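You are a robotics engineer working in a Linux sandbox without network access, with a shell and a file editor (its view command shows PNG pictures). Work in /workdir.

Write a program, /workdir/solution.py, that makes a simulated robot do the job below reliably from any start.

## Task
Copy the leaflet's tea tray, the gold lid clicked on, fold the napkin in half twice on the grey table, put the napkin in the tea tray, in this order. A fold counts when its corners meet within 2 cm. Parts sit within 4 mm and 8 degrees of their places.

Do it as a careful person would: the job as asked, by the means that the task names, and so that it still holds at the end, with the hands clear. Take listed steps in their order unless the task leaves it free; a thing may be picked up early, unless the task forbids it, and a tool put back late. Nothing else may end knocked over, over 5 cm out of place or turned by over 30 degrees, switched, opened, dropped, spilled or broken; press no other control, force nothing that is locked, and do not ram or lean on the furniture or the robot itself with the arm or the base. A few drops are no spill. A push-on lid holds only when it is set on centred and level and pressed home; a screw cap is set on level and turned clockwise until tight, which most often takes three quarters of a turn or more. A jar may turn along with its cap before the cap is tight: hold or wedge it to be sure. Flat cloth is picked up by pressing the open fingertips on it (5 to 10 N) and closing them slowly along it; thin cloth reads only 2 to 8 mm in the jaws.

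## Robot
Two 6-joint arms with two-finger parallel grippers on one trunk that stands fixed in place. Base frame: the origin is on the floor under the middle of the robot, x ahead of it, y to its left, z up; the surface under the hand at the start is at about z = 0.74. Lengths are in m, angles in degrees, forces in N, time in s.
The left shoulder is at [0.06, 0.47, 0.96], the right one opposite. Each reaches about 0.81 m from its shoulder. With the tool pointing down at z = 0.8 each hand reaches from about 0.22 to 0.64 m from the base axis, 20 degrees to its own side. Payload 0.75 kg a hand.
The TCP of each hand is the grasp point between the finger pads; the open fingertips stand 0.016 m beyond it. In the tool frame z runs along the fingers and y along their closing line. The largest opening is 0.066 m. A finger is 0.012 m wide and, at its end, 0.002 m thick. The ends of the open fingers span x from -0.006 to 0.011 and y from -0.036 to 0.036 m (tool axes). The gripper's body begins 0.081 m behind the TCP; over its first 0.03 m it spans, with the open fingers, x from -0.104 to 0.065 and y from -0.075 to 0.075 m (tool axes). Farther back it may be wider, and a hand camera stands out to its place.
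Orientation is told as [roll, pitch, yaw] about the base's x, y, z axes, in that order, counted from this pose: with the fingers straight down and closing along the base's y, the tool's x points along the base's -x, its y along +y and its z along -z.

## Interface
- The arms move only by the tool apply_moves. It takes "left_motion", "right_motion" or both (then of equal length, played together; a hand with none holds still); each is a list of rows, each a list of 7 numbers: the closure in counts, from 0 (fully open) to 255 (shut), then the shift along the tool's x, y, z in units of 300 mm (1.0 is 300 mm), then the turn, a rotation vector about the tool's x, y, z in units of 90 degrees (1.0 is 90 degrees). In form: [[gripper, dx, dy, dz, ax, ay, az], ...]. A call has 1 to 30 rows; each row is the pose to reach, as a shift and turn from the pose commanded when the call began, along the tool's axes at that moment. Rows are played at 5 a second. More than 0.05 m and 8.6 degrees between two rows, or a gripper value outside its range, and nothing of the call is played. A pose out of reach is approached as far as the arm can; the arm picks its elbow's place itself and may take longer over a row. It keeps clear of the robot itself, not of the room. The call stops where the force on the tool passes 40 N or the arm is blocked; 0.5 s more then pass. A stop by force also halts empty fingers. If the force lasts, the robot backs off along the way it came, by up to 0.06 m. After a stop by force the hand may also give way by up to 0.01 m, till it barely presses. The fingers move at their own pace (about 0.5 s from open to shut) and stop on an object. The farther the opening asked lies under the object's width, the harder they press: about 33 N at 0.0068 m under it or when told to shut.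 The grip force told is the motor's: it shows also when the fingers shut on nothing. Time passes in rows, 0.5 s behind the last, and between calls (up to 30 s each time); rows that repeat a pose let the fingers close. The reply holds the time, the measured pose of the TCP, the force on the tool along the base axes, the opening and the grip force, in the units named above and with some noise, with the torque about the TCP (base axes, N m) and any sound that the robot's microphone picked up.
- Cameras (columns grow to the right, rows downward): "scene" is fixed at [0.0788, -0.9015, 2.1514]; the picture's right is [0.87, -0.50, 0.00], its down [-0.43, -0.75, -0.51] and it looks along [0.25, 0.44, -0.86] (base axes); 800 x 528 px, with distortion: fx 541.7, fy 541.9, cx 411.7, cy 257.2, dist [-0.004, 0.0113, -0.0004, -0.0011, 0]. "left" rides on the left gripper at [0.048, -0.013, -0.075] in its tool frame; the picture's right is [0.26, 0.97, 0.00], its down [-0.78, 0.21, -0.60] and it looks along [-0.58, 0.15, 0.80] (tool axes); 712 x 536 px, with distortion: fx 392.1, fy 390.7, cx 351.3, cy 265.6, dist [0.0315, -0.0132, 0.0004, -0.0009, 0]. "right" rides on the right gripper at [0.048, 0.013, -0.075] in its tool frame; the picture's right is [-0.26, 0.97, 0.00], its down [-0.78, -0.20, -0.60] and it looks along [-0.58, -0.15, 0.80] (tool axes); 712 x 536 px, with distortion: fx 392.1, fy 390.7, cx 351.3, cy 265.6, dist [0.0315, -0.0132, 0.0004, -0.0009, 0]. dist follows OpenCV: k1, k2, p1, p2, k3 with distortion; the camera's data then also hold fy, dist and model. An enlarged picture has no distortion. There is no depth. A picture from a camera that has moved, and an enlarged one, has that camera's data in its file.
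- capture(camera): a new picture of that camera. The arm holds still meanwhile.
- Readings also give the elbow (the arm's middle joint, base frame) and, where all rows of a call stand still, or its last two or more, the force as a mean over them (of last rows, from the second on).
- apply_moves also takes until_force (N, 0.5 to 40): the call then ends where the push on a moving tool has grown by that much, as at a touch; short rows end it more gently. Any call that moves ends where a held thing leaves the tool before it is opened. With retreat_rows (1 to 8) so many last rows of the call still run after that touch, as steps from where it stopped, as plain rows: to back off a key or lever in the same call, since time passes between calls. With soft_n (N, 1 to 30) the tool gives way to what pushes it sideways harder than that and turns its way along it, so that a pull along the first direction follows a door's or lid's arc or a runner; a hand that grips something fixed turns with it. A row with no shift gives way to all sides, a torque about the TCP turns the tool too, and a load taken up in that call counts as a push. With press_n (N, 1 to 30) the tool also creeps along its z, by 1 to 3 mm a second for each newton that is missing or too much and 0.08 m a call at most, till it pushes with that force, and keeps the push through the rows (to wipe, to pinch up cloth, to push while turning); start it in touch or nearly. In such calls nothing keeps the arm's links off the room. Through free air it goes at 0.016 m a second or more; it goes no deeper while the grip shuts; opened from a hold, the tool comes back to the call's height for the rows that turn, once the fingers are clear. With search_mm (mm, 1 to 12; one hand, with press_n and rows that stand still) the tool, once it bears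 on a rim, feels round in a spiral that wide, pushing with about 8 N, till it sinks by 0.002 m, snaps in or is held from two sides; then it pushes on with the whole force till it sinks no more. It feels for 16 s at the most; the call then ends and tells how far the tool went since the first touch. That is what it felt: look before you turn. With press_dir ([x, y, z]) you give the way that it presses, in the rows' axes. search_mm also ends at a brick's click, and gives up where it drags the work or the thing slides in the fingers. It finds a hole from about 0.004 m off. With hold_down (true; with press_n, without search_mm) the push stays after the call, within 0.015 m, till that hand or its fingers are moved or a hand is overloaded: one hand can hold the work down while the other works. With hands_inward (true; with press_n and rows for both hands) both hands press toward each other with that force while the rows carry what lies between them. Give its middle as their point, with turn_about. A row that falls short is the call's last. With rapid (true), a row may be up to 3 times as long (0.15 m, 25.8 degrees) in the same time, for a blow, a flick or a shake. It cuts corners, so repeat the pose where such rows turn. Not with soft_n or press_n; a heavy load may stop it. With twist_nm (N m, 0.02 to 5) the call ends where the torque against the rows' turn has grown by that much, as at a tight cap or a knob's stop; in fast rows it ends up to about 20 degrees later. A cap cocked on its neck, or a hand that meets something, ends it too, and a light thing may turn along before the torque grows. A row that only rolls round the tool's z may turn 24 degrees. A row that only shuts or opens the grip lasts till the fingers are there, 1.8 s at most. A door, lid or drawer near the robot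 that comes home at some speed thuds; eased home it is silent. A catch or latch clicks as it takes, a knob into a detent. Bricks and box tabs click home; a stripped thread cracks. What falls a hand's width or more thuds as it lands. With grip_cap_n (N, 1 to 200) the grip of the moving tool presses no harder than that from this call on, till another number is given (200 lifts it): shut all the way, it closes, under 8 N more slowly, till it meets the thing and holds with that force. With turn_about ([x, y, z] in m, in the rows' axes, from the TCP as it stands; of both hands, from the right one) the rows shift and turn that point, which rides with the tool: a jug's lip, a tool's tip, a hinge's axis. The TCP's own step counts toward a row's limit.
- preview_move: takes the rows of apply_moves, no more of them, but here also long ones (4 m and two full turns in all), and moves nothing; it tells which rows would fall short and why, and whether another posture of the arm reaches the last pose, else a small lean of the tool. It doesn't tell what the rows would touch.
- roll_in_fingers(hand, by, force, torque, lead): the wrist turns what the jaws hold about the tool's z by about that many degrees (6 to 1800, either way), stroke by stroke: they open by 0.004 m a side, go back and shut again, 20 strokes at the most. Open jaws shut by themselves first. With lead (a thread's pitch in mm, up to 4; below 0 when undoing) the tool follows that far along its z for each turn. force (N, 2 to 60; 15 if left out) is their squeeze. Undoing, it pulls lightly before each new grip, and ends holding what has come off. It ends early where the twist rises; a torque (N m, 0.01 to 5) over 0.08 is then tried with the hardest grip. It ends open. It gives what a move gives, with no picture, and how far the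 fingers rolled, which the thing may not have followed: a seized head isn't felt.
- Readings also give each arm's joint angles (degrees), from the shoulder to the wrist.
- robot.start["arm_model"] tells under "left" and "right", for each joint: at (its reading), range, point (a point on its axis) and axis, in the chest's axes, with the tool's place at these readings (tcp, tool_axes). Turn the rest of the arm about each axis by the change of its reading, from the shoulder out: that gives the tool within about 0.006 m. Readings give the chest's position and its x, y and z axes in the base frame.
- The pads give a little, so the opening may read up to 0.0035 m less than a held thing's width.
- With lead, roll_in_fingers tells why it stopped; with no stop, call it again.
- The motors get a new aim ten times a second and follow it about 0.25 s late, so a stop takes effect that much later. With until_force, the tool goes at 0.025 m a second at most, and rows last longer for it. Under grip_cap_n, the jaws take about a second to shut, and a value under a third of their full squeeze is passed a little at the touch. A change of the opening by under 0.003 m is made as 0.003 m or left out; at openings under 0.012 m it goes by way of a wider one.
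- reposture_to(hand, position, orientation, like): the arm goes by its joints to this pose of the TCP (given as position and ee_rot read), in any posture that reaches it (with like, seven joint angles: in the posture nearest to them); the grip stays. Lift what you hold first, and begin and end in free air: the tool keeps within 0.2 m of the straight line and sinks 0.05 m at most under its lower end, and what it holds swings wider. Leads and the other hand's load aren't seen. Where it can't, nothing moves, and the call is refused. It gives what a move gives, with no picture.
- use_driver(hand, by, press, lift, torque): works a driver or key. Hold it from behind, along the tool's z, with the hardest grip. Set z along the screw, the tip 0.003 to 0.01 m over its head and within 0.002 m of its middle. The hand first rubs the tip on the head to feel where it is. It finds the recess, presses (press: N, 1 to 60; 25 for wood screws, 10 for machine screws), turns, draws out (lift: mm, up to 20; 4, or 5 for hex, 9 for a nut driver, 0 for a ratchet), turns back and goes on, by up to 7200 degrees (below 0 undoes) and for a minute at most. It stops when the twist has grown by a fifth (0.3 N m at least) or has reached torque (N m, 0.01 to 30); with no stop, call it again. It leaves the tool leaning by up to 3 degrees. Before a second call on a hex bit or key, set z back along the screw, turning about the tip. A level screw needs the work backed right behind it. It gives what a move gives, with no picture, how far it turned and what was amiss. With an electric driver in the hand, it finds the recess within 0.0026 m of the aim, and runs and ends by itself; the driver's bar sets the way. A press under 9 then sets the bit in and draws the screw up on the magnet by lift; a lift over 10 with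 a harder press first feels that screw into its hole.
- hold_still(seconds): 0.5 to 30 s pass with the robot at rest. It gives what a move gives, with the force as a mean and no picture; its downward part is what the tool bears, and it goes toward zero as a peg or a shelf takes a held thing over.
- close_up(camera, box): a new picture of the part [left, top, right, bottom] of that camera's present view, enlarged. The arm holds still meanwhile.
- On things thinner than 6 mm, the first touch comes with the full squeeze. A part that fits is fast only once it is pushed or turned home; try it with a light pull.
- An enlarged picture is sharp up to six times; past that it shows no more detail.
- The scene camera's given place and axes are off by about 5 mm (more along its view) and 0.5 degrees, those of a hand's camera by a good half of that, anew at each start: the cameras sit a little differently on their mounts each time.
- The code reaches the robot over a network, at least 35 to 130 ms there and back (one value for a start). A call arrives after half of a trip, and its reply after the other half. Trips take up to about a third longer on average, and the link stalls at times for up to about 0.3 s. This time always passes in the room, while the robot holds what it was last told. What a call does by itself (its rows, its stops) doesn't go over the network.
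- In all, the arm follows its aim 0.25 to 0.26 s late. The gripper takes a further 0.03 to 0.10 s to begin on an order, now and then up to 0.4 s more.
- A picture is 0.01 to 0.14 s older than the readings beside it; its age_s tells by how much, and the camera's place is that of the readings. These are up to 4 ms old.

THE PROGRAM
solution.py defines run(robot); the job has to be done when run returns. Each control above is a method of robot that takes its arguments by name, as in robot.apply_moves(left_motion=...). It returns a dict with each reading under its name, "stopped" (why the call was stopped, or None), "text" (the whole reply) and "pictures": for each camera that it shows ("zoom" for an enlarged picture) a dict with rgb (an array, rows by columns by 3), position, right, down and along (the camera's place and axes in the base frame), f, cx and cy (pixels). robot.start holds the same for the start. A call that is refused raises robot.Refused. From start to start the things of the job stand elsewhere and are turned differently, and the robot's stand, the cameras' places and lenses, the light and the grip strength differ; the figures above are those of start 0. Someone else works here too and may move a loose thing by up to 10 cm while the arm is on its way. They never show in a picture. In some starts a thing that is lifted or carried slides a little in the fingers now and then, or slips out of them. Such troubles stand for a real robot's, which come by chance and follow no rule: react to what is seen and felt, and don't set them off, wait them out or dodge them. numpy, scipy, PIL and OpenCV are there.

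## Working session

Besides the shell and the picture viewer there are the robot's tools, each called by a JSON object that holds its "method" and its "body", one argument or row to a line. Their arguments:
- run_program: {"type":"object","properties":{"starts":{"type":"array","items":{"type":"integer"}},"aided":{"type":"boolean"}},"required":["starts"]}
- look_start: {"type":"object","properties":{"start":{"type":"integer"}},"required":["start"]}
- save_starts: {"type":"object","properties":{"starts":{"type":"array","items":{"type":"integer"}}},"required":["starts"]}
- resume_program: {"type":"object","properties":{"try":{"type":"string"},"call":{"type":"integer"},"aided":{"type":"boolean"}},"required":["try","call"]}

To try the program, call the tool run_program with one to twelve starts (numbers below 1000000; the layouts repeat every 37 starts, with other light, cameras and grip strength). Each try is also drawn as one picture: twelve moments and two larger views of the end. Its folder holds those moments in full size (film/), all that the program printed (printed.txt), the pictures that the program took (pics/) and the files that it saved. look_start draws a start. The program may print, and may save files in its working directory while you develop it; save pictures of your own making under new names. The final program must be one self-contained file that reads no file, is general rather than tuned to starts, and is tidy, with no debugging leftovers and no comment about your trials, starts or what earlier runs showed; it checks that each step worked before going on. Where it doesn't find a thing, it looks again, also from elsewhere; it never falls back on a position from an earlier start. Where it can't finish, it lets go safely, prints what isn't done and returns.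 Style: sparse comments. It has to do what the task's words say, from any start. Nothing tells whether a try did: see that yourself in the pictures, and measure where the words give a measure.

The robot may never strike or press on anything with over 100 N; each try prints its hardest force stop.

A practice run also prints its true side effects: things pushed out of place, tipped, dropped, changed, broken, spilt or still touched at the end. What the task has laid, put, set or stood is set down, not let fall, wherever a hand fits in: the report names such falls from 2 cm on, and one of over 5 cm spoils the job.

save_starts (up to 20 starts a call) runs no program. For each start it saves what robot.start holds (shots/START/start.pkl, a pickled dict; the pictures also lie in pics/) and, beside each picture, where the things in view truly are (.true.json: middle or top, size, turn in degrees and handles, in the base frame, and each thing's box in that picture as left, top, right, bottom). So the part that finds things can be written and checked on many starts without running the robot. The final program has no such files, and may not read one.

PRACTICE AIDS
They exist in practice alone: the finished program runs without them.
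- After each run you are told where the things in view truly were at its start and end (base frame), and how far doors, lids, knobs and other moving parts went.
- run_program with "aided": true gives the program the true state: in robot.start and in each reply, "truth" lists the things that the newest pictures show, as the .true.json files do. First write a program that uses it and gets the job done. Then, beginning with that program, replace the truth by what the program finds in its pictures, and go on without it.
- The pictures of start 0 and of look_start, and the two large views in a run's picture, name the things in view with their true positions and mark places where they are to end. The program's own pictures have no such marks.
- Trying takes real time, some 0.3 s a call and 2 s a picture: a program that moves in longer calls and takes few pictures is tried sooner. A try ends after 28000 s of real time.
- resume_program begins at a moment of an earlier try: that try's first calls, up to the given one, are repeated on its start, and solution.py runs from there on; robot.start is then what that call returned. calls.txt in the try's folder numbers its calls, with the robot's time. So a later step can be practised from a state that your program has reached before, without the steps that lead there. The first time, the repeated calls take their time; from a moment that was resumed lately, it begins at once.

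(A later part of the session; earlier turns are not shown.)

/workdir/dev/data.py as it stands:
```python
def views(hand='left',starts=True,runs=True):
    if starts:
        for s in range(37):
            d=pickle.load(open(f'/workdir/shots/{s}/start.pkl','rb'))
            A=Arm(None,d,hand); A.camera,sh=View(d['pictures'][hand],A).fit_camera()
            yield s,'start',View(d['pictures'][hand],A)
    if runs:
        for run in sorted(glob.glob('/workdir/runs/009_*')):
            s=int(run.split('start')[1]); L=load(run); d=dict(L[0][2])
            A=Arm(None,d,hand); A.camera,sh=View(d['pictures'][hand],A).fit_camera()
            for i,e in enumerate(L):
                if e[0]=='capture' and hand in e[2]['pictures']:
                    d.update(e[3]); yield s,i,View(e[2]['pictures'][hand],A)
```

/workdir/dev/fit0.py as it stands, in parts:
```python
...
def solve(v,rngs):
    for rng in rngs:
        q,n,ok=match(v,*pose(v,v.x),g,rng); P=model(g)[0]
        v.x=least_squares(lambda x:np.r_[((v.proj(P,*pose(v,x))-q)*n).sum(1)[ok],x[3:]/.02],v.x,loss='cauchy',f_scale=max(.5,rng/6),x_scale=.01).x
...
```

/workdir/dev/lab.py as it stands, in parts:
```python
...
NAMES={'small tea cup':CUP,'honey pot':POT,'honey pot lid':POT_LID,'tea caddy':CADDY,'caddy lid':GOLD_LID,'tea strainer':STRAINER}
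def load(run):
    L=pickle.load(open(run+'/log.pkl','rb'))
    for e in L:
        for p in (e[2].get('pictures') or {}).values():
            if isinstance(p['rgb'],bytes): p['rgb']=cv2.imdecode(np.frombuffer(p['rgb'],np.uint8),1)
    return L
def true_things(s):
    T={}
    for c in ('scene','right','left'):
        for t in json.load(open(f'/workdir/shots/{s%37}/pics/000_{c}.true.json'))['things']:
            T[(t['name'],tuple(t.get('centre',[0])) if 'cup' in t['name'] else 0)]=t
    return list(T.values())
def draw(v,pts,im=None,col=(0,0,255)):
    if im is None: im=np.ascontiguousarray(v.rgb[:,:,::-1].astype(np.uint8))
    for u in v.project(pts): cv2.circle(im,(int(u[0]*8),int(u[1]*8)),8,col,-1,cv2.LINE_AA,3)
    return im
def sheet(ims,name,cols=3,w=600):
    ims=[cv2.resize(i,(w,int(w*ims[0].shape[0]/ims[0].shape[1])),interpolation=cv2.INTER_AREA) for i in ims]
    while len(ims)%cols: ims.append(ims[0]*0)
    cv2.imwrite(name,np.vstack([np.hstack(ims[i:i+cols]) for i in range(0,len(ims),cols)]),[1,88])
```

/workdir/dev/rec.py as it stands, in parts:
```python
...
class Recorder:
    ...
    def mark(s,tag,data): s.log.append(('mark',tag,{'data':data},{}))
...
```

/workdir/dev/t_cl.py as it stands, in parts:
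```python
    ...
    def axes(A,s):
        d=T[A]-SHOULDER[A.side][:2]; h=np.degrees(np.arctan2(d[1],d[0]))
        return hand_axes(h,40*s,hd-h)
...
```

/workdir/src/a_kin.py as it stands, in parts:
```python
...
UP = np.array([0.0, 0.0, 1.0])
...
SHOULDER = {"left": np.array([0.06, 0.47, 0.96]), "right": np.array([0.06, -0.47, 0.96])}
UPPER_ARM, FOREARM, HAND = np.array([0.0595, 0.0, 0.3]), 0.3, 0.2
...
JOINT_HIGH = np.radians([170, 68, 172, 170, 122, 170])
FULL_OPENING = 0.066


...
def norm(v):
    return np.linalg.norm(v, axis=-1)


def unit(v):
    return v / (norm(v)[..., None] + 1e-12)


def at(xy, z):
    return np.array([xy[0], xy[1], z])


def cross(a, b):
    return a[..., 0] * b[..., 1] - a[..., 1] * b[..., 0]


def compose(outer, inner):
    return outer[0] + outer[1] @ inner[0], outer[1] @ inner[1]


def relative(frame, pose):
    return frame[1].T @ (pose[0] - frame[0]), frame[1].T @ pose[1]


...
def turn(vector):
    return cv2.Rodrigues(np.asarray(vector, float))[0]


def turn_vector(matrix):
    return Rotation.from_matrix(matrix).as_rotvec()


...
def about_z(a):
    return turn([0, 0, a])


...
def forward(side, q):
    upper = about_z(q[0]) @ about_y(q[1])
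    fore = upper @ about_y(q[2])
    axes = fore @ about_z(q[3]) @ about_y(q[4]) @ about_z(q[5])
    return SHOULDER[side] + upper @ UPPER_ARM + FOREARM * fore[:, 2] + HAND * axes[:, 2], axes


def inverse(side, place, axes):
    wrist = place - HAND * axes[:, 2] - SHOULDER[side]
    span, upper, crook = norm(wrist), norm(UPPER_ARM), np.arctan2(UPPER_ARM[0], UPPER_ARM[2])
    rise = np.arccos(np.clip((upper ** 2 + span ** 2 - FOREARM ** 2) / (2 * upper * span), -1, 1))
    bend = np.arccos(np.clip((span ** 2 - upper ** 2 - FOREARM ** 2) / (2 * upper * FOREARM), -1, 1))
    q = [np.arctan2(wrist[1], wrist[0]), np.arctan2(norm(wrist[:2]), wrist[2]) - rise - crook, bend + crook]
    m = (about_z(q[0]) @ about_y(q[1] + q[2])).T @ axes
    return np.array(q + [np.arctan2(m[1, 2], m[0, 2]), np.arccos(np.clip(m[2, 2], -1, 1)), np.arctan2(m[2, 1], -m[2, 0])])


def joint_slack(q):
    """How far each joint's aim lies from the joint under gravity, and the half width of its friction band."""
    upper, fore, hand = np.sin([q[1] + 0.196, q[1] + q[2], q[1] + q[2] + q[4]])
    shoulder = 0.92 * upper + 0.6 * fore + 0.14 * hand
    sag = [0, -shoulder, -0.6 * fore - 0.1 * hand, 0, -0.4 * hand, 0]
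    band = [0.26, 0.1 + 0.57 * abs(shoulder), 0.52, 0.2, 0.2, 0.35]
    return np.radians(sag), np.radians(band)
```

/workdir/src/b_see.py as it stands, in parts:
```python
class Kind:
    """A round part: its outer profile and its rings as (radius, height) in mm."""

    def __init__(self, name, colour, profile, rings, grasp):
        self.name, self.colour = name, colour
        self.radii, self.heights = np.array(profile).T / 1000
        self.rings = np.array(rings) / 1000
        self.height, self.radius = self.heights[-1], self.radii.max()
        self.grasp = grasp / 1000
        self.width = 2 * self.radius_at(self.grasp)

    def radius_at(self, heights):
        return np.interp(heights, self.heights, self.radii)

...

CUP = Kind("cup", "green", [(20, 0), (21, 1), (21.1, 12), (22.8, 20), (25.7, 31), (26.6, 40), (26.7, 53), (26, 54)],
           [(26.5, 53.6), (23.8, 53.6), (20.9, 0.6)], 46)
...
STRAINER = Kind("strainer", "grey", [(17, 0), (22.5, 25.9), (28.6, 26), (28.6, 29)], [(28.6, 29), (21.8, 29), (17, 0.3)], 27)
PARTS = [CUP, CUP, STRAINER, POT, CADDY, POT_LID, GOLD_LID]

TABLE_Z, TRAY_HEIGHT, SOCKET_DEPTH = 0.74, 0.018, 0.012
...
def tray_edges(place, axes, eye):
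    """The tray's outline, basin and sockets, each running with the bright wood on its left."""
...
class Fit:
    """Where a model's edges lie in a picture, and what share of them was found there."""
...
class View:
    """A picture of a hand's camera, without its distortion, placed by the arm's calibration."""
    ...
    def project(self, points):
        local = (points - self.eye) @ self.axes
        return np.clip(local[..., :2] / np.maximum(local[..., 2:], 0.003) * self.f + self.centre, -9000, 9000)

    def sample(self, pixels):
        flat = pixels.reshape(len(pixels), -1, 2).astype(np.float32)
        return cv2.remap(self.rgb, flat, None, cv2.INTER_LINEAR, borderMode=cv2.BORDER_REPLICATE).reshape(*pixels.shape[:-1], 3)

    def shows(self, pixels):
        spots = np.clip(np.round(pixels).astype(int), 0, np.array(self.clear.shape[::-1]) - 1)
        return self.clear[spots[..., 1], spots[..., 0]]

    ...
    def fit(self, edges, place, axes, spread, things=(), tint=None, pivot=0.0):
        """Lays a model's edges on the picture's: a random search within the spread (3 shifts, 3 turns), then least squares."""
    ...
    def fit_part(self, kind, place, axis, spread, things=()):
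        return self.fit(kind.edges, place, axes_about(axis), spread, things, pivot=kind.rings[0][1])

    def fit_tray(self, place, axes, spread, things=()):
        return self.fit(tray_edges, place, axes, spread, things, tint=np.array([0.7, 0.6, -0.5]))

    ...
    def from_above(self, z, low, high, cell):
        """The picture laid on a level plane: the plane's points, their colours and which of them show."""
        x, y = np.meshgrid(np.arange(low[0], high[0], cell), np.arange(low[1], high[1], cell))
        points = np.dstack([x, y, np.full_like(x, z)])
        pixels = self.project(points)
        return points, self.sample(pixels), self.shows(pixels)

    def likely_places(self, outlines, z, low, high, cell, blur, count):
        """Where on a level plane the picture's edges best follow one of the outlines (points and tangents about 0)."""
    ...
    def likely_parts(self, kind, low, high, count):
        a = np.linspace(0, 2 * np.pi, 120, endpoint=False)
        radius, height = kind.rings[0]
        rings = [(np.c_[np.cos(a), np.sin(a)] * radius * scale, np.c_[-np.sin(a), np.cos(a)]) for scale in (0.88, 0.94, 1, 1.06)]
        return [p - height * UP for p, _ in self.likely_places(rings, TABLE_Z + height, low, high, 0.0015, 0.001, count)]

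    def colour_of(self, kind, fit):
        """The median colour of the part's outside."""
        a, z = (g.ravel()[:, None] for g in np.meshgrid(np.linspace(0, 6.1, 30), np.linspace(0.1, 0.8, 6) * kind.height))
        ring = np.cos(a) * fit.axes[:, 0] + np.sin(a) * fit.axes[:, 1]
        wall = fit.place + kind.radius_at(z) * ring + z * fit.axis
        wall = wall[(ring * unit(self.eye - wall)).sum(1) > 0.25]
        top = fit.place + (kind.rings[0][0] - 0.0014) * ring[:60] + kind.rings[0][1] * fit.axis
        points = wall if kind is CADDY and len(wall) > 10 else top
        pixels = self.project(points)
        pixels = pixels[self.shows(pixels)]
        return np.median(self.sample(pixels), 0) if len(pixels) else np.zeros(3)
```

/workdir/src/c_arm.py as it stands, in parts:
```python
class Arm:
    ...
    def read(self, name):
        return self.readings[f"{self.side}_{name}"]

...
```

```bash
cd /workdir && python - <<'EOF'
s=open('/workdir/src/b_see.py').read()
i=s.index("    def colour_of(")
s=s[:i]+'''    def colours_on(self, fit, radii, height):
        a, r = (g.ravel()[:, None] for g in np.meshgrid(np.linspace(0, 6.1, 30), radii))
        pixels = self.project(fit.place + r * (np.cos(a) * fit.axes[:, 0] + np.sin(a) * fit.axes[:, 1]) + height * fit.axis)
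        pixels = pixels[self.shows(pixels)]
        return self.sample(pixels) if len(pixels) else np.zeros((1, 3))
'''
open('/workdir/src/b_see.py','w').write(s)
EOF
cat > dev/e2.py <<'EOF'
exec(open('/workdir/dev/lab.py').read()); exec(open('/workdir/dev/data.py').read())
R=[];t0=time.time()
for s,i,v in views():
    T=[(NAMES[t['name']],at(t['centre'],.74)) for t in true_things(s) if t['name'] in NAMES]
    _,col,sh=v.from_above(.74,(.3,.25),(.7,.55),.004); c=col[sh]; c=c[(c.max(1)-c.min(1))<.3*c.max(1)] if len(c) else c
    grey=np.median(c,0) if len(c)>50 else np.full(3,np.nan)
    for kind in dict.fromkeys(PARTS):
        for p in v.likely_parts(kind,(.2,.05),(.85,.65),7):
            rng=norm(p-v.eye)
            f=v.fit_part(kind,p,UP,[.004,.004,.04*rng,.05,.05,0])
            if f.share<.35 or f.in_view<.3: continue
            r0,h0=kind.rings[0]
            ray=f.place+h0*f.axis-v.eye
            dist,tk=min((norm((v.eye+ray*(.74+k.rings[0][1]-v.eye[2])/ray[2]-q)[:2]),k.name) for k,q in T)
            R.append(dict(s=s,i=i,kind=kind.name,share=f.share,count=f.count,inview=f.in_view,place=f.place,axis=f.axis,rng=rng,dist=dist,tk=tk if dist<.045 else 'none',grey=grey,px=v.project(v.eye+ray),
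              mouth=v.colours_on(f,r0*np.linspace(.15,.7,5),h0),rim=v.colours_on(f,[r0-.0014],h0),around=v.colours_on(f,r0*np.array([1.5,1.9]),0)))
print(time.time()-t0)
pickle.dump(R,open('dev/e2.pkl','wb'))
EOF
python dev/e2.py
cat > dev/e3.py <<'EOF'
import pickle,numpy as np
np.set_printoptions(precision=2,suppress=True,linewidth=200)
R=[r for r in pickle.load(open('dev/e2.pkl','rb')) if r['inview']>.6 and r['share']>.45 and np.isfinite(r['grey'][0])]
def F(r):
    m=np.log((np.median(r['mouth'],0)+5)/(r['grey']+5)); rim=np.log((np.median(r['rim'],0)+5)/(r['grey']+5)); lum=r['mouth'].mean(1)
    return [r['share'],m[0]-m[1],m[2]-m[1],m[1],rim[1],np.log((np.percentile(lum,10)+5)/(np.median(r['rim'].mean(1))+5)),(r['place'][2]-.74)/r['rng']]
print('share, a, b, mouth lum, rim lum, darkest/rim, dz/rng')
for k in dict.fromkeys(r['kind'] for r in R):
    for t in sorted(set(r['tk'] for r in R),key=lambda t:t!=k):
        X=np.array([F(r) for r in R if r['kind']==k and r['tk']==t])
        if len(X)>1: print('%-10s on %-10s %3d'%(k,t,len(X)),' | '.join('%5.2f %5.2f %5.2f'%tuple(np.percentile(x,[2,50,98])) for x in X.T))
print(np.array([r['grey'] for r in R if r['i']=='start'])[::25].T)
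EOF
python dev/e3.py
```

```text
223.21766018867493
share, a, b, mouth lum, rim lum, darkest/rim, dz/rng
cup        on cup         89  0.58  0.77  0.92 | -0.22 -0.16 -0.04 | -0.23 -0.16 -0.11 | -0.84 -0.69 -0.34 |  0.21  0.34  0.48 | -1.67 -1.39 -0.99 | -0.01  0.01  0.03
cup        on none         3  0.47  0.51  0.58 |  0.05  0.05  0.23 | -0.29 -0.02 -0.01 | -0.97  0.12  0.16 | -0.24  0.23  0.23 | -1.27 -0.39  0.10 |  0.00  0.00  0.00
cup        on caddy       45  0.46  0.53  0.83 |  0.13  0.23  0.25 | -0.33 -0.30 -0.14 | -1.23 -1.04  0.01 | -0.89 -0.43  0.00 | -1.14 -0.77  0.23 | -0.04 -0.01  0.05
cup        on gold lid    16  0.46  0.50  0.56 |  0.05  0.27  0.31 | -0.89 -0.85 -0.30 | -0.33 -0.05  0.40 | -0.58 -0.36 -0.09 | -0.04  0.17  0.44 | -0.14 -0.04 -0.00
cup        on honey pot   11  0.46  0.48  0.56 |  0.05  0.08  0.10 | -0.08 -0.07 -0.04 | -0.84 -0.60  0.38 |  0.16  0.31  0.53 | -1.44 -1.31 -0.78 | -0.07 -0.05 -0.00
cup        on strainer     2  0.47  0.48  0.48 |  0.03  0.05  0.06 | -0.02 -0.01 -0.00 | -0.14 -0.03  0.08 | -0.06 -0.05 -0.04 | -0.34 -0.28 -0.21 | -0.02 -0.00  0.01
strainer   on strainer    57  0.46  0.75  0.94 | -0.01  0.05  0.08 | -0.02  0.00  0.05 | -0.54 -0.21  0.06 | -0.11  0.08  0.43 | -0.88 -0.46 -0.10 | -0.02  0.00  0.08
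strainer   on none         6  0.57  0.80  0.87 |  0.04  0.05  0.06 | -0.01  0.01  0.02 | -0.09 -0.04  0.16 |  0.08  0.23  0.45 | -0.69 -0.41 -0.29 | -0.01  0.00  0.01
strainer   on pot lid     35  0.47  0.53  0.62 | -0.01  0.04  0.07 | -0.06 -0.03  0.04 |  0.24  0.45  0.56 | -0.21 -0.13  0.09 |  0.13  0.48  0.60 | -0.06 -0.01  0.02
strainer   on caddy       34  0.47  0.59  0.67 |  0.21  0.23  0.25 | -0.32 -0.30 -0.27 | -1.21 -1.05 -1.00 | -0.89 -0.21 -0.00 | -1.12 -0.92 -0.42 | -0.02  0.02  0.08
strainer   on gold lid    39  0.45  0.54  0.64 |  0.04  0.26  0.30 | -0.88 -0.83 -0.13 | -0.32 -0.01  0.53 | -0.43 -0.23  0.07 | -0.22  0.16  0.47 | -0.02  0.05  0.10
strainer   on cup         58  0.47  0.53  0.58 | -0.21 -0.15 -0.04 | -0.21 -0.16 -0.11 | -0.85 -0.74 -0.53 | -0.27  0.22  0.46 | -1.64 -1.26 -0.90 | -0.03  0.01  0.03
strainer   on honey pot   11  0.46  0.51  0.60 |  0.05  0.07  0.10 | -0.09 -0.07 -0.04 | -0.80 -0.63 -0.05 |  0.29  0.42  0.62 | -1.52 -1.34 -0.83 | -0.07 -0.00  0.03
honey pot  on honey pot   53  0.52  0.66  0.81 |  0.05  0.07  0.10 | -0.11 -0.07 -0.04 | -0.82 -0.31  0.18 |  0.15  0.39  0.61 | -1.61 -1.13 -0.64 | -0.01  0.00  0.03
honey pot  on none         2  0.48  0.49  0.50 |  0.06  0.14  0.23 | -0.30 -0.16 -0.02 | -0.99 -0.45  0.09 | -0.41 -0.34 -0.26 | -0.67 -0.28  0.10 |  0.01  0.03  0.05
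honey pot  on pot lid     19  0.45  0.56  0.75 | -0.04  0.04  0.06 | -0.06 -0.02  0.05 |  0.23  0.45  0.52 | -0.33 -0.21 -0.02 |  0.38  0.56  0.68 | -0.16  0.03  0.04
honey pot  on caddy       42  0.48  0.57  0.87 |  0.22  0.24  0.26 | -0.33 -0.30 -0.27 | -1.23 -1.07 -1.01 | -0.85 -0.44  0.21 | -1.35 -0.69 -0.31 | -0.01  0.01  0.06
honey pot  on gold lid    14  0.45  0.48  0.58 |  0.25  0.28  0.31 | -0.89 -0.85 -0.83 | -0.33 -0.21  0.03 | -0.47 -0.29  0.03 | -0.12 -0.03  0.22 | -0.07  0.01  0.09
honey pot  on cup         57  0.46  0.57  0.88 | -0.21 -0.16 -0.05 | -0.24 -0.16 -0.11 | -0.88 -0.72 -0.33 | -0.40 -0.04  0.45 | -1.62 -0.97 -0.60 |  0.00  0.05  0.13
honey pot  on strainer     2  0.47  0.48  0.49 |  0.03  0.04  0.05 | -0.00  0.00  0.00 | -0.09 -0.01  0.08 | -0.06 -0.04 -0.03 | -0.22 -0.21 -0.20 | -0.00  0.03  0.06
caddy      on caddy       55  0.61  0.74  0.89 |  0.22  0.23  0.26 | -0.33 -0.30 -0.27 | -1.23 -1.07 -1.00 | -0.71 -0.23  0.29 | -1.40 -0.92 -0.48 | -0.02 -0.00  0.01
caddy      on none         2  0.57  0.64  0.72 |  0.05  0.14  0.24 | -0.30 -0.16 -0.02 | -1.00 -0.43  0.14 |  0.17  0.20  0.24 | -1.23 -0.83 -0.44 |  0.01  0.02  0.03
caddy      on pot lid      4  0.47  0.49  0.67 |  0.02  0.04  0.05 | -0.03 -0.02  0.03 |  0.41  0.44  0.47 | -0.28 -0.15  0.02 |  0.31  0.51  0.58 | -0.07 -0.05 -0.04
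caddy      on gold lid     8  0.45  0.47  0.56 |  0.26  0.27  0.30 | -0.88 -0.85 -0.84 | -0.24 -0.08  0.03 | -0.56 -0.31 -0.08 | -0.02  0.11  0.42 | -0.07  0.00  0.03
caddy      on cup         63  0.45  0.59  0.77 | -0.21 -0.15 -0.04 | -0.24 -0.16 -0.11 | -0.86 -0.70 -0.47 | -0.25  0.18  0.45 | -1.61 -1.22 -0.81 | -0.00  0.02  0.08
caddy      on honey pot   31  0.45  0.50  0.57 |  0.05  0.07  0.09 | -0.09 -0.07 -0.04 | -0.83 -0.44  0.10 |  0.22  0.33  0.51 | -1.67 -1.15 -0.67 | -0.05 -0.00  0.01
pot lid    on pot lid     46  0.72  0.85  0.98 | -0.05  0.05  0.08 | -0.06 -0.03  0.04 |  0.21  0.45  0.54 |  0.20  0.44  0.55 | -0.39 -0.11  0.01 | -0.00  0.01  0.04
pot lid    on none        44  0.47  0.57  0.74 |  0.03  0.95  1.09 | -0.12 -0.08  0.02 | -1.30 -0.94  0.41 | -1.23 -0.85  0.24 | -0.25 -0.11  0.16 | -0.05  0.00  0.05
pot lid    on caddy       58  0.45  0.55  0.86 |  0.10  0.24  1.08 | -0.33 -0.30 -0.07 | -1.19 -1.06 -0.01 | -1.12 -0.94 -0.30 | -0.25 -0.14  0.12 | -0.01  0.01  0.06
pot lid    on gold lid    34  0.45  0.71  0.96 |  0.03  0.26  0.30 | -0.87 -0.84 -0.11 | -0.35 -0.05  0.53 | -0.36 -0.07  0.53 | -0.21 -0.03  0.10 | -0.01  0.10  0.15
pot lid    on cup         36  0.46  0.49  0.59 | -0.23 -0.10 -0.03 | -0.24 -0.15 -0.07 | -0.94 -0.71  0.10 | -0.69 -0.39 -0.11 | -0.94 -0.53  0.18 | -0.11 -0.00  0.06
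pot lid    on honey pot   45  0.47  0.58  0.67 |  0.04  0.07  0.10 | -0.12 -0.07 -0.03 | -0.85 -0.31  0.11 | -0.43  0.26  0.47 | -1.61 -0.90 -0.44 | -0.05  0.01  0.04
pot lid    on strainer    52  0.51  0.71  0.79 | -0.01  0.05  0.07 | -0.02  0.00  0.05 | -0.60 -0.22  0.07 | -0.52 -0.24 -0.01 | -0.31 -0.11  0.07 | -0.01  0.00  0.06
gold lid   on gold lid    51  0.72  0.86  0.96 |  0.04  0.26  0.30 | -0.88 -0.83 -0.11 | -0.34 -0.05  0.53 | -0.29 -0.08  0.47 | -0.20 -0.03  0.04 | -0.03 -0.01  0.02
gold lid   on none        11  0.46  0.52  0.64 | -0.14  0.05  0.92 | -0.27 -0.00  0.06 | -0.99 -0.09  0.44 | -0.71  0.16  0.44 | -0.83 -0.27  0.07 | -0.02  0.00  0.06
gold lid   on pot lid     28  0.46  0.56  0.87 |  0.01  0.04  0.07 | -0.06 -0.03  0.03 |  0.24  0.45  0.52 | -0.22  0.07  0.49 | -0.20  0.27  0.58 | -0.14 -0.03  0.00
gold lid   on caddy       63  0.46  0.77  0.93 |  0.22  0.24  0.79 | -0.33 -0.30 -0.07 | -1.23 -1.06 -0.81 | -1.17 -0.70  0.24 | -1.37 -0.43 -0.11 | -0.04  0.00  0.10
gold lid   on cup         68  0.46  0.75  0.95 | -0.22 -0.16 -0.04 | -0.23 -0.16 -0.11 | -0.88 -0.72 -0.45 | -0.54 -0.22  0.25 | -1.22 -0.81 -0.28 | -0.00  0.02  0.14
gold lid   on honey pot   58  0.45  0.58  0.77 |  0.03  0.07  0.10 | -0.12 -0.06 -0.01 | -0.85 -0.39  0.51 |  0.11  0.35  0.50 | -1.59 -1.14 -0.53 | -0.04 -0.00  0.07
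gold lid   on strainer    53  0.46  0.54  0.67 | -0.01  0.05  0.07 | -0.02  0.00  0.05 | -0.59 -0.19  0.05 | -0.27  0.06  0.36 | -0.74 -0.39 -0.05 | -0.02  0.00  0.11
[[143.47 125.91 146.19 146.19 150.01 177.42 146.16 194.39 154.45 172.05 153.34 157.21 141.53 137.57 146.19 147.15 176.69 135.36 156.94 147.58 203.73 124.85 121.12 184.57]
 [145.51 132.57 158.37 158.37 153.21 180.42 148.64 204.28 158.88 186.85 161.11 162.76 165.34 142.1  155.8  149.49 180.87 132.44 159.02 143.67 189.28 128.   131.15 196.24]
 [139.52 134.09 157.29 157.29 153.88 182.61 142.04 202.81 154.79 201.86 160.21 167.05 177.19 148.88 167.46 141.28 177.07 129.   152.03 149.41 177.51 122.14 138.81 195.87]]
```

```bash
cd /workdir && python - <<'EOF'
s=open('/workdir/src/b_see.py').read()
s=s.replace('''    """A round part: its outer profile and its rings as (radius, height) in mm."""

    def __init__(self, name, colour, profile, rings, grasp):
        self.name, self.colour = name, colour
''','''    """A round part: its profile and rings as (radius, height) in mm, and the limits of its top's looks (see View.looks)."""

    def __init__(self, name, profile, rings, grasp, looks):
        self.name, self.looks = name, np.array(looks)
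''')
i=s.index("CUP = Kind(");j=s.index("PARTS = [")
s=s[:i]+'''CUP = Kind("cup", [(20, 0), (21, 1), (21.1, 12), (22.8, 20), (25.7, 31), (26.6, 40), (26.7, 53), (26, 54)],
           [(26.5, 53.6), (23.8, 53.6), (20.9, 0.6)], 46, [(-0.35, 0.0), (-0.35, -0.06), (-1.3, 0.1), (-2.2, -0.5)])
POT = Kind("honey pot", [(20, 0), (21, 1), (21, 12), (23.2, 18), (25.5, 32), (24.8, 45), (19.2, 63), (21, 74), (20.3, 75)],
           [(20.8, 74.6), (18.3, 74.6), (20.9, 0.6)], 40, [(0.01, 0.15), (-0.17, -0.01), (-1.2, 0.45), (-2.2, -0.5)])
CADDY = Kind("caddy", [(25.1, 0), (25.1, 56), (23.3, 56.1), (23.3, 66), (22.5, 67)],
             [(23.1, 66.4), (20.4, 67), (25.1, 56), (25.1, 0.3)], 48, [(0.15, 0.4), (-0.45, -0.18), (-1.7, -0.6), (-2.2, 0)])
GOLD_LID = Kind("gold lid", [(26, 0), (26, 15), (25, 16)], [(25.7, 15.5), (26, 0.2)], 8,
                [(-0.05, 0.4), (-1.2, -0.2), (-0.6, 0.9), (-0.5, 0.2)])
POT_LID = Kind("pot lid", [(14, 0), (14, 6.9), (22.5, 7), (22.5, 9.5), (7, 12.5), (7, 19), (7.7, 26), (5, 29)],
               [(22.5, 8.5)], 21, [(-0.1, 0.12), (-0.1, 0.09), (0.14, 0.9), (-0.55, 0.15)])
STRAINER = Kind("strainer", [(17, 0), (22.5, 25.9), (28.6, 26), (28.6, 29)], [(28.6, 29), (21.8, 29), (17, 0.3)], 27,
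                [(-0.04, 0.12), (-0.045, 0.09), (-0.85, 0.2), (-1.15, 0.05)])
'''+s[j:]
s=s.replace("    def colours_on(",'''    def table_grey(self):
        _, colours, shown = self.from_above(TABLE_Z, (0.31, -0.42), (0.66, 0.52), 0.004)
        colours = colours[shown & (np.ptp(colours, axis=2) < 0.3 * colours.max(2)) & (colours.min(2) > 70)]
        return colours

    def colours_on(''')
s+='''
    def looks(self, kind, fit):
        """The top's log red/green, blue/green and brightness against the table, and its darkest tenth against its rim."""
        radius, height = kind.rings[0]
        top, rim = self.colours_on(fit, radius * np.linspace(0.15, 0.7, 5), height), self.colours_on(fit, [radius - 0.0014], height)
        red, green, blue = np.log((np.median(top, 0) + 5) / (self.arm.grey + 5))
        return np.array([red - green, blue - green, green, np.log((np.percentile(top.mean(1), 10) + 5) / (np.median(rim.mean(1)) + 5))])

    def resembles(self, kind, fit):
        looks = self.looks(kind, fit)
        return bool(np.all((looks > kind.looks[:, 0]) & (looks < kind.looks[:, 1])))

    def find_parts(self, kinds, low, high, doubt, things=()):
        """The upright parts within an area, best first; doubt is how far the camera's tilt may be off."""
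        found = []
        for kind in kinds:
            for place in self.likely_parts(kind, low, high, 3 + int(9 * norm(np.subtract(high, low)))):
                if self.resembles_roughly(kind, place):
                    depth = 0.003 + 0.7 * doubt * norm(place - self.eye)
                    fit = self.fit_part(kind, place, UP, [0.004, 0.004, depth, doubt, doubt, 0], things)
                    fit.kind, fit.score = kind, fit.share + 0.0008 * fit.count - 0.02 * ((fit.place[2] - TABLE_Z) / depth) ** 2
                    if fit.share > 0.48 and fit.score > 0.55 and fit.in_view > 0.55 and self.resembles(kind, fit):
                        found.append(fit)
        kept = []
        for fit in sorted(found, key=lambda fit: -fit.score):
            top = fit.place + fit.kind.rings[0][1] * fit.axis
            if all(norm(np.cross(unit(top - self.eye), other.place + other.kind.rings[0][1] * other.axis - self.eye)) > 0.025 for other in kept):
                kept.append(fit)
        return kept

    def resembles_roughly(self, kind, place):
        looks = self.looks(kind, Fit(place, np.eye(3)))[:2]
        return np.all((looks > kind.looks[:2, 0] - 0.1) & (looks < kind.looks[:2, 1] + 0.1))

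    def find_tray(self, doubt):
        yaws = np.radians(np.arange(-24, 25, 6))
        outlines = [tray_edges(np.zeros(3), about_z(yaw), UP) for yaw in yaws]
        spread = [0.008, 0.008, 0.3 * doubt, doubt, doubt, 0.04]
        fits = [self.fit_tray(at(place, TABLE_Z), about_z(yaws[i]), spread)
                for place, i in self.likely_places(outlines, TABLE_Z + TRAY_HEIGHT, (0.3, -0.7), (0.7, 0), 0.003, 0.005, 5)]
        return max(fits, key=lambda fit: (fit.share - 0.4) * fit.count, default=None)


class Thing:
    """A part or the tray at one resting place, with every look that the hands have had at it there."""

    def __init__(self, kind, z=TABLE_Z):
        self.kind, self.z, self.looks = kind, z, []
        self.mark = np.array([0, 0, kind.rings[0][1] if kind else TRAY_HEIGHT])
        self.place, self.axes, self.axis = np.zeros(3), np.eye(3), UP

    def seen(self, view, fit):
        self.looks.append((view.arm, view.joints, relative(view.tool, (fit.place + fit.axes @ self.mark, fit.axes))))
        self.place, self.axes, self.axis = fit.place, fit.axes, fit.axis


def calibrate(arms, things):
    """Finds the joints' offsets with which all looks at each thing agree and put it level at its known height."""
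    things = [thing for thing in things if thing.looks]
    for sweep in range(4):
        size = 12 + 3 * len(things)
        normal, pull = np.diag([1 / BIAS_SPREAD ** 2] * 12 + [1e-3] * (size - 12)), np.zeros(size)
        pull[:12] = -np.concatenate([arm.bias for arm in arms]) / BIAS_SPREAD ** 2
        for k, thing in enumerate(things):
            yaw = np.arctan2(thing.axes[1, 0], thing.axes[0, 0])
            for arm, joints, local in thing.looks:
                tool = forward(arm.side, joints + arm.bias)
                (place, axes), (eye, _) = compose(tool, local), compose(tool, arm.camera)
                points, pivots = joint_axes(arm.side, joints + arm.bias)
                slopes, first = np.zeros((6, size)), 6 * arms.index(arm)
                slopes[:, first:first + 6] = np.c_[np.cross(pivots, place - points), pivots].T
                slopes[[0, 1, 5], 12 + 3 * k + np.arange(3)] = -1
                miss = np.r_[place - at(thing.place, thing.z + thing.mark[2]), turn_vector(axes @ about_z(-yaw))]
                distance, ray = norm(place - eye), unit(place - eye)
                across = 0.001 + 0.005 * distance
                weights = np.zeros((6, 6))
                weights[:3, :3] = np.linalg.inv(across ** 2 * np.eye(3) + np.outer(ray, ray) * (0.05 * distance ** 2) ** 2 * bool(thing.kind))
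                weights[3:, 3:] = np.eye(3) / 0.007 ** 2 * (thing.kind is None)
                weights /= 1 + (miss @ weights @ miss / 12 if sweep else 0)
                normal += slopes.T @ weights @ slopes
                pull -= slopes.T @ weights @ miss
        change = np.linalg.solve(normal, pull)
        for i, arm in enumerate(arms):
            arm.bias = arm.bias + change[6 * i:6 * i + 6]
        for thing, (x, y, yaw) in zip(things, change[12:].reshape(-1, 3)):
            thing.place, thing.axis = at(thing.place[:2] + [x, y], thing.z), UP
            thing.axes = about_z(np.arctan2(thing.axes[1, 0], thing.axes[0, 0]) + yaw)
'''
open('/workdir/src/b_see.py','w').write(s)
s=open('/workdir/src/a_kin.py').read()
s=s.replace('''def inverse(''','''def joint_axes(side, q):
    """A point on each joint's axis, and the axes."""
    frames = [about_z(q[0])]
    for about, angle in zip((about_y, about_y, about_z, about_y, about_z), q[1:]):
        frames.append(frames[-1] @ about(angle))
    elbow = SHOULDER[side] + frames[1] @ UPPER_ARM
    wrist = elbow + FOREARM * frames[2][:, 2]
    return np.array([SHOULDER[side]] * 2 + [elbow] * 2 + [wrist] * 2), np.array([f[:, i] for f, i in zip(frames, (2, 1, 1, 2, 1, 2))])


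def inverse(''')
s=s.replace("FULL_OPENING = 0.066","FULL_OPENING = 0.066\nBIAS_SPREAD = 0.03")
open('/workdir/src/a_kin.py','w').write(s)
EOF
cat > dev/e4.py <<'EOF'
exec(open('/workdir/dev/lab.py').read()); exec(open('/workdir/dev/data.py').read())
import itertools
ims=[];OUT={}
RV={s:list(g) for s,g in itertools.groupby(views('right',False),key=lambda x:x[0])}
for s,g in itertools.groupby(views('left',False),key=lambda x:x[0]):
    g=list(g); L=g[0][2].arm; R=RV[s][0][2].arm; TT=true_things(s)
    L.grey=np.median(np.vstack([v.table_grey() for _,_,v in g[:3]]),0); R.grey=np.median(np.vstack([v.table_grey() for _,_,v in RV[s]]),0)
    print('start',s,'grey',L.grey,R.grey,[int(np.median(v.table_grey()[:,1])) for _,_,v in g if len(v.table_grey())])
    T=[(NAMES[t['name']],at(t['centre'],.74)) for t in TT if t['name'] in NAMES]; things=[Thing(k) for k,_ in T]; tray=Thing(None)
    for _,i,v in RV[s]:
        f=v.find_tray(.05); tray.seen(v,f); print('  tray',f.place*1000,np.degrees(turn_vector(f.axes)),round(f.share,2),f.count)
        if s==12: ims.append(draw(v,tray_edges(f.place,f.axes,v.eye)[0]))
    t0=time.time()
    for _,i,v in g:
        for f in v.find_parts(dict.fromkeys(PARTS),(.2,.05),(.85,.65),.05):
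            d,k=min(((norm((f.place-q)[:2]),k) for k,(kk,q) in enumerate(T) if kk is f.kind),default=(1,0))
            if d>.05: print('  FALSE',i,f.kind.name,f.place,f.share,f.score)
            else: things[k].seen(v,f)
    calibrate([L,R],things+[tray])
    print('  seen',[len(t.looks) for t in things],'bias',np.degrees(L.bias),np.degrees(R.bias),'%.1fs/view'%((time.time()-t0)/len(g)))
    print('  err',np.array([(t.place-q)[:2]*1000 for t,(_,q) in zip(things,T) if t.looks]).T.round().tolist(),'tray',tray.place*1000,np.degrees(turn_vector(tray.axes))[2].round(2))
    OUT[s]=[(t.kind.name,q,[(j,l) for _,j,l in t.looks]) for t,(_,q) in zip(things,T)],[(j,l) for _,j,l in tray.looks],L.camera,R.camera,L.bias,R.bias
pickle.dump(OUT,open('dev/e4.pkl','wb')); sheet(ims,'dev/n005.jpg',3,600)
EOF
python dev/e4.py
```

```text
start 12 grey [163.11 168.8  165.9 ] [167.56 172.28 165.59] [154, 172, 170, 171, 207, 163, 139, 150, 181]
  tray [ 427.87 -284.97  739.2 ] [-0.62  0.75  5.  ] 0.85 364
  tray [ 432.98 -292.98  741.45] [-0.8   1.05  4.96] 0.83 323
  tray [ 454.45 -284.64  743.98] [-1.16  0.25  4.55] 0.83 337
  seen [3, 4, 3, 2, 3, 4, 5] bias [-0.04  0.19 -0.06  0.93  1.37  3.34] [ 0.    0.32 -0.44  1.55 -1.11  3.54] 2.5s/view
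  err [[-6.0, -4.0, -2.0, -5.0, -4.0, -5.0, -4.0], [1.0, 3.0, 4.0, 2.0, 2.0, 2.0, 3.0]] tray [ 443.43 -280.26  740.  ] 1.29
start 15 grey [138.48 136.86 127.96] [108.51 108.54 103.15] [138, 134, 135, 118, 130, 139]
  tray [ 446.92 -512.02  749.44] [-4.59 -2.15 -1.68] 0.89 498
  tray [ 446.03 -500.1   749.86] [-4.09 -2.6  -1.63] 0.92 233
  tray [ 447.92 -501.26  757.84] [-3.61 -4.67 -2.48] 0.86 152
  seen [4, 2, 2, 3, 2, 3, 3] bias [ 0.02  0.17  0.22  2.14  1.04 -1.06] [ 0.   -0.21  0.26  4.09  1.02 -2.73] 1.7s/view
  err [[-3.0, -3.0, -1.0, -3.0, 1.0, -1.0, -3.0], [5.0, 4.0, 6.0, 8.0, 8.0, 9.0, 6.0]] tray [ 433.59 -474.01  740.  ] 0.41
start 16 grey [139.39 141.79 141.46] [118.   118.21 117.18] [138, 134, 150, 138, 147, 159, 139, 129, 131]
  tray [ 430.87 -475.39  735.62] [ 2.52  0.28 -3.44] 0.91 544
  tray [ 427.66 -473.33  732.44] [ 2.36  0.11 -3.57] 0.86 304
  tray [ 411.42 -481.1   728.59] [ 1.16  1.83 -2.75] 0.77 184
  seen [2, 1, 4, 5, 4, 5, 1] bias [ 0.05  0.19  0.01 -0.43 -1.09 -3.09] [ 0.   -0.21  0.25 -2.79  0.25 -1.62] 1.8s/view
  err [[2.0, 3.0, 3.0, 3.0, 3.0, 2.0, 3.0], [-1.0, -0.0, -1.0, -1.0, 0.0, -1.0, -1.0]] tray [ 435.38 -493.53  740.  ] -1.51
start 18 grey [144.4  151.51 151.29] [152.91 156.91 156.  ] [156, 140, 149, 126, 144, 128, 146, 135, 147]
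  tray [ 433.32 -387.84  739.49] [-0.88  1.68  2.85] 0.93 492
  tray [ 437.93 -392.42  743.69] [-1.16  1.63  2.79] 0.94 340
  tray [ 451.87 -392.33  747.81] [-1.86  0.92  2.6 ] 0.94 214
  seen [4, 2, 6, 3, 5, 5, 4] bias [ 0.04 -0.    0.18 -1.24  0.89 -0.56] [-0.    0.18 -0.37  1.04 -1.77  1.75] 1.8s/view
  err [[-4.0, -5.0, -5.0, -4.0, -4.0, -1.0, -3.0], [-3.0, -2.0, -3.0, -3.0, -4.0, -5.0, -3.0]] tray [ 448.42 -380.81  740.  ] 0.92
start 2 grey [123.62 129.96 131.6 ] [147.81 151.8  150.1 ] [128, 125, 135, 124, 139, 123, 113, 110, 114]
  tray [ 491.87 -291.74  740.08] [ 0.54  1.04 -4.2 ] 0.9 438
  tray [ 489.74 -286.71  741.46] [ 0.44  0.94 -4.2 ] 0.9 374
  tray [ 475.3  -300.03  737.46] [-0.45 -0.07 -3.72] 0.76 343
  seen [3, 5, 5, 2, 5, 5, 6] bias [-0.    0.37 -0.39 -0.98  0.13 -1.13] [ 0.   -0.07  0.16 -1.35 -0.7  -2.6 ] 1.5s/view
  err [[0.0, 0.0, 1.0, 1.0, 2.0, 1.0, 1.0], [-3.0, -3.0, -3.0, -2.0, -4.0, -3.0, -3.0]] tray [ 493.24 -291.46  740.  ] -1.5
start 26 grey [134.47 131.39 127.99] [143.79 141.64 135.05] [136, 131, 126, 130, 135, 126, 128, 126]
  tray [ 449.87 -488.95  742.89] [-1.55 -0.54  3.96] 0.7 514
  tray [ 453.46 -492.87  743.05] [-1.53 -0.73  3.99] 0.7 222
  tray [ 469.65 -482.92  746.16] [-0.57 -1.4   3.48] 0.56 159
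  seen [3, 3, 4, 5, 4, 3, 2] bias [ 0.02  0.08  0.17 -0.62  0.15 -0.07] [-0.    0.21 -0.37  2.26  0.28  2.26] 1.5s/view
  err [[-3.0, -3.0, -1.0, -1.0, -2.0, -1.0, -2.0], [-2.0, -2.0, -2.0, -3.0, -3.0, -4.0, -2.0]] tray [ 442.49 -478.73  740.  ] 1.53
start 7 grey [154.09 156.84 159.41] [136.95 137.04 138.46] [153, 161, 156, 168, 162, 151, 151, 153]
  tray [ 444.1  -389.87  740.47] [-1.24 -0.76  1.35] 0.88 498
  tray [ 445.04 -389.62  740.64] [-1.05 -0.84  1.44] 0.84 330
  tray [ 450.85 -383.54  743.86] [-0.56 -1.25  0.97] 0.91 191
  seen [1, 2, 3, 4, 4, 4, 4] bias [ 0.    0.47 -0.54  0.33 -0.58  0.88] [-0.   -0.03  0.08  1.47  0.36  0.5 ] 1.7s/view
  err [[4.0, 4.0, 3.0, 4.0, 5.0, 3.0, 4.0], [1.0, 2.0, 1.0, 2.0, 1.0, 2.0, 1.0]] tray [ 438.14 -380.6   740.  ] 0.69
start 9 grey [128.8  145.4  150.69] [119.02 123.21 122.47] [143, 149, 146, 158, 148, 136, 147, 128, 125]
  tray [ 445.12 -320.91  731.99] [-5.    0.63 -4.92] 0.92 474
  tray [ 446.51 -304.88  738.  ] [-4.77 -0.44 -4.93] 0.94 354
  tray [ 436.79 -321.38  726.06] [-2.45  2.46 -5.92] 0.59 282
  FALSE 11 strainer [0.56 0.43 0.74] 0.7725273011536121 0.867646672383254
  FALSE 13 strainer [0.55 0.43 0.74] 0.844038404223178 0.9207779202742753
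  FALSE 15 strainer [0.56 0.44 0.74] 0.8684170864749851 0.9468996959899592
  FALSE 21 strainer [0.54 0.41 0.74] 0.6301386674167637 0.7318914405974006
  FALSE 30 strainer [0.55 0.42 0.74] 0.8329045626707977 0.9095955858863353
  seen [4, 2, 3, 2, 4, 4] bias [ 0.01  0.07  0.11 -2.66 -2.54 -1.98] [-0.   -0.26 -0.06  3.13 -0.98 -3.6 ] 1.7s/view
  err [[8.0, 6.0, 3.0, 9.0, 8.0, 5.0], [-9.0, -5.0, -10.0, -6.0, -10.0, -5.0]] tray [ 444.31 -279.93  740.  ] -2.06
```

View /workdir/dev/n005.jpg

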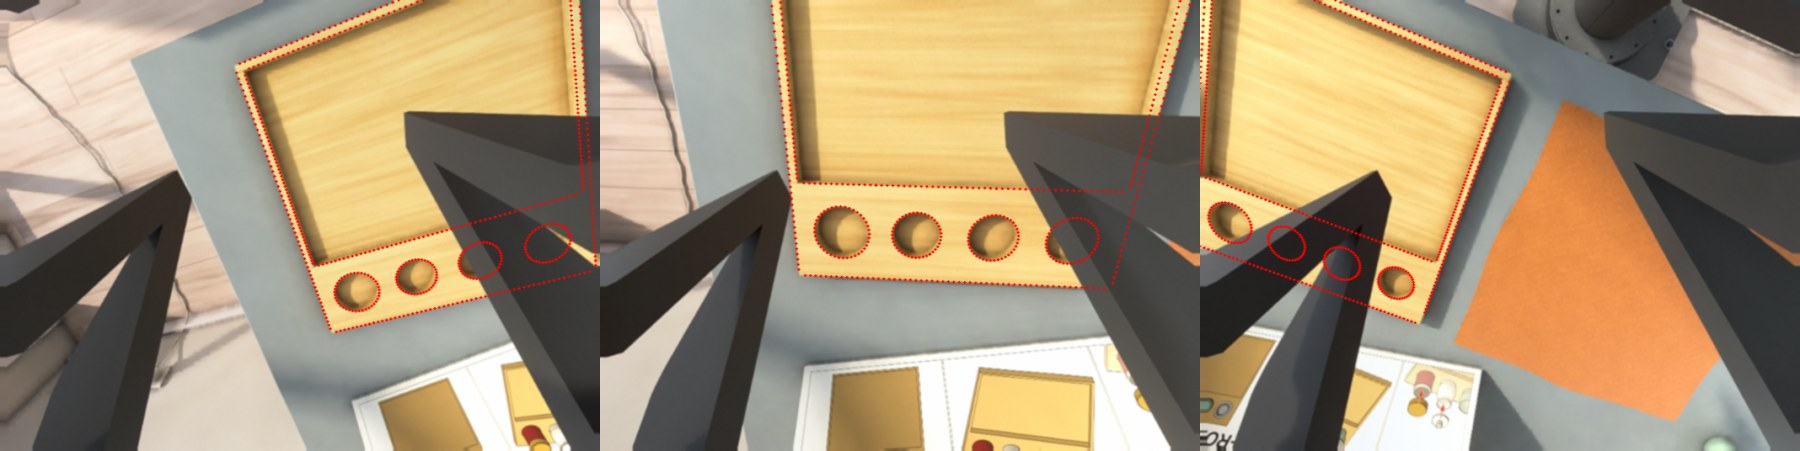

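```bash
cd /workdir && cat > dev/e5.py <<'EOF'
exec(open('/workdir/dev/lab.py').read())
O=pickle.load(open('dev/e4.pkl','rb'))
KK={k.name:k for k in PARTS}
def tool(side,q,x,model):
    b=x[:6].copy()
    if 'sag' in model: b=b+joint_slack(q)[0]*np.r_[0,x[6],x[7],0,x[8],0]*20
    p,R=forward(side,q+b)
    if 'tool' in model: p=p+R@x[9:12]*.2
    if 'base' in model: p=p+x[12:15]*.2
    if 'rot' in model: R=R@turn(x[15:18])
    return p,R
for model in ('','sag','tool','base','rot','sag tool base rot'):
    print('model',model); AL=[]
    for s,(parts,tr,lc,rc,lb,rb) in O.items():
        def res(x,raw=False):
            r=[]
            for name,q,looks in parts:
                for j,l in looks:
                    t=tool('left',j,x,model); p,_=compose(t,l); e=compose(t,lc)[0]; m=p-q-[0,0,KK[name].rings[0][1]]; d=norm(p-e); ray=(p-e)/d
                    a=m@ray; lat=m-a*ray
                    r.append(np.r_[norm(lat)*1000,a*1000,d,list(KK).index(name)] if raw else np.r_[lat/(.0005+.003*d),a/(.001+.05*d*d)])
            return np.array(r) if raw else np.r_[np.concatenate(r),x/.04]
        o=least_squares(res,np.zeros(18),loss='soft_l1'); r=res(o.x,True); AL.append(r)
        if model in('','sag tool base rot'): print('  ',s,np.degrees(o.x[:6]),o.x[6:9]*20,o.x[9:15]*200,np.degrees(o.x[15:]),'lat %.2f'%np.median(r[:,0]),'self',np.degrees(lb))
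    r=np.vstack(AL); print('  lateral median %.2f 90%% %.2f'%tuple(np.percentile(r[:,0],[50,90])))
    if not model:
        for i,k in enumerate(KK):
            m=r[:,3]==i; n=m&(r[:,2]<.2); print('    ',k,'depth err %% near %.2f sd %.2f far %.2f sd %.2f'%(np.median(r[n,1]/r[n,2]/10),np.std(r[n,1]/r[n,2]/10),np.median(r[m&~n,1]/r[m&~n,2]/10),np.std(r[m&~n,1]/r[m&~n,2]/10)))
EOF
python dev/e5.py
```

```text
model 
   12 [-0.4   0.65 -0.87  1.08  1.47  3.4 ] [0. 0. 0.] [0. 0. 0. 0. 0. 0.] [0. 0. 0.] lat 1.03 self [-0.04  0.19 -0.06  0.93  1.37  3.34]
   15 [-0.33  0.61 -0.5   1.95  0.97 -0.82] [0. 0. 0.] [0. 0. 0. 0. 0. 0.] [0. 0. 0.] lat 1.18 self [ 0.02  0.17  0.22  2.14  1.04 -1.06]
   16 [-0.06 -0.07  0.33 -0.42 -0.95 -3.25] [0. 0. 0.] [0. 0. 0. 0. 0. 0.] [0. 0. 0.] lat 1.41 self [ 0.05  0.19  0.01 -0.43 -1.09 -3.09]
   18 [ 0.62  0.41 -0.46 -1.16  1.12 -0.33] [0. 0. 0.] [0. 0. 0. 0. 0. 0.] [0. 0. 0.] lat 1.17 self [ 0.04 -0.    0.18 -1.24  0.89 -0.56]
   2 [ 0.45  0.36 -0.41 -1.04  0.33 -0.96] [0. 0. 0.] [0. 0. 0. 0. 0. 0.] [0. 0. 0.] lat 0.60 self [-0.    0.37 -0.39 -0.98  0.13 -1.13]
   26 [ 0.38  0.22 -0.1  -0.58  0.36  0.08] [0. 0. 0.] [0. 0. 0. 0. 0. 0.] [0. 0. 0.] lat 0.64 self [ 0.02  0.08  0.17 -0.62  0.15 -0.07]
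   7 [-0.25  0.25 -0.28  0.2  -0.29  0.86] [0. 0. 0.] [0. 0. 0. 0. 0. 0.] [0. 0. 0.] lat 1.29 self [ 0.    0.47 -0.54  0.33 -0.58  0.88]
   9 [ 0.98 -0.45  1.03 -2.89 -2.34 -1.86] [0. 0. 0.] [0. 0. 0. 0. 0. 0.] [0. 0. 0.] lat 2.74 self [ 0.01  0.07  0.11 -2.66 -2.54 -1.98]
  lateral median 1.03 90% 2.16
     cup depth err % near -1.66 sd 0.50 far -0.82 sd 0.57
     strainer depth err % near 0.21 sd 0.00 far 0.85 sd 1.42
     honey pot depth err % near -0.37 sd 0.94 far 0.10 sd 0.93
     caddy depth err % near 0.22 sd 0.78 far 0.95 sd 1.15
     pot lid depth err % near -1.36 sd 0.58 far -0.85 sd 0.94
     gold lid depth err % near 1.63 sd 0.40 far 1.29 sd 0.91
model sag
  lateral median 0.84 90% 1.99
model tool
  lateral median 0.68 90% 1.51
model base
  lateral median 0.49 90% 0.97
model rot
  lateral median 0.77 90% 1.74
model sag tool base rot
   12 [-0.35 -0.4  -0.19  1.12  0.91  1.78] [-0.22  0.09 -0.  ] [ 1.91 -1.16  0.98  3.49  0.4  -2.78] [-0.02  0.86  1.78] lat 0.35 self [-0.04  0.19 -0.06  0.93  1.37  3.34]
   15 [-0.79 -0.15  0.02  1.93  0.78 -0.63] [-0.01 -0.12  0.03] [ 2.07  2.41  1.64  4.43 -1.96 -2.04] [-0.14  0.39 -0.63] lat 0.48 self [ 0.02  0.17  0.22  2.14  1.04 -1.06]
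   16 [ 0.04 -0.23 -0.02 -0.34 -1.13 -1.6 ] [-0.05  0.05 -0.02] [ 0.45 -0.    1.09 -3.64  0.97 -2.41] [ 0.03  0.15 -1.6 ] lat 0.50 self [ 0.05  0.19  0.01 -0.43 -1.09 -3.09]
   18 [ 0.36  0.03 -0.07 -1.22  1.26 -0.25] [ 0.06 -0.07 -0.04] [-0.16 -0.38  0.25  3.76  1.52 -1.09] [ 0.1   0.01 -0.25] lat 0.39 self [ 0.04 -0.    0.18 -1.24  0.89 -0.56]
   2 [ 0.25  0.03 -0.52 -1.07  0.31 -0.51] [ 0.    0.12 -0.03] [ 1.21 -0.22  1.62 -1.08  1.75 -2.32] [-0.15 -0.03 -0.51] lat 0.39 self [-0.    0.37 -0.39 -0.98  0.13 -1.13]
   26 [ 0.16  0.17 -0.24 -0.63  0.16 -0.05] [ 0.04 -0.01 -0.02] [ 3.53  0.21  0.53  2.8   0.52 -1.15] [-0.04  0.37 -0.05] lat 0.51 self [ 0.02  0.08  0.17 -0.62  0.15 -0.07]
   7 [-0.05  0.26 -0.77  0.38 -0.16  0.45] [ 0.    0.08 -0.  ] [ 1.17  1.04  1.2  -3.63 -2.05 -2.15] [ 0.16 -0.21  0.45] lat 0.34 self [ 0.    0.47 -0.54  0.33 -0.58  0.88]
   9 [ 0.8   0.24 -0.63 -2.61 -1.81 -1.03] [ 0.2  -0.89 -0.02] [-1.89  2.49  1.38 -9.18 -0.84 -0.64] [ 0.18 -0.75 -1.03] lat 0.54 self [ 0.01  0.07  0.11 -2.66 -2.54 -1.98]
  lateral median 0.42 90% 0.80
```

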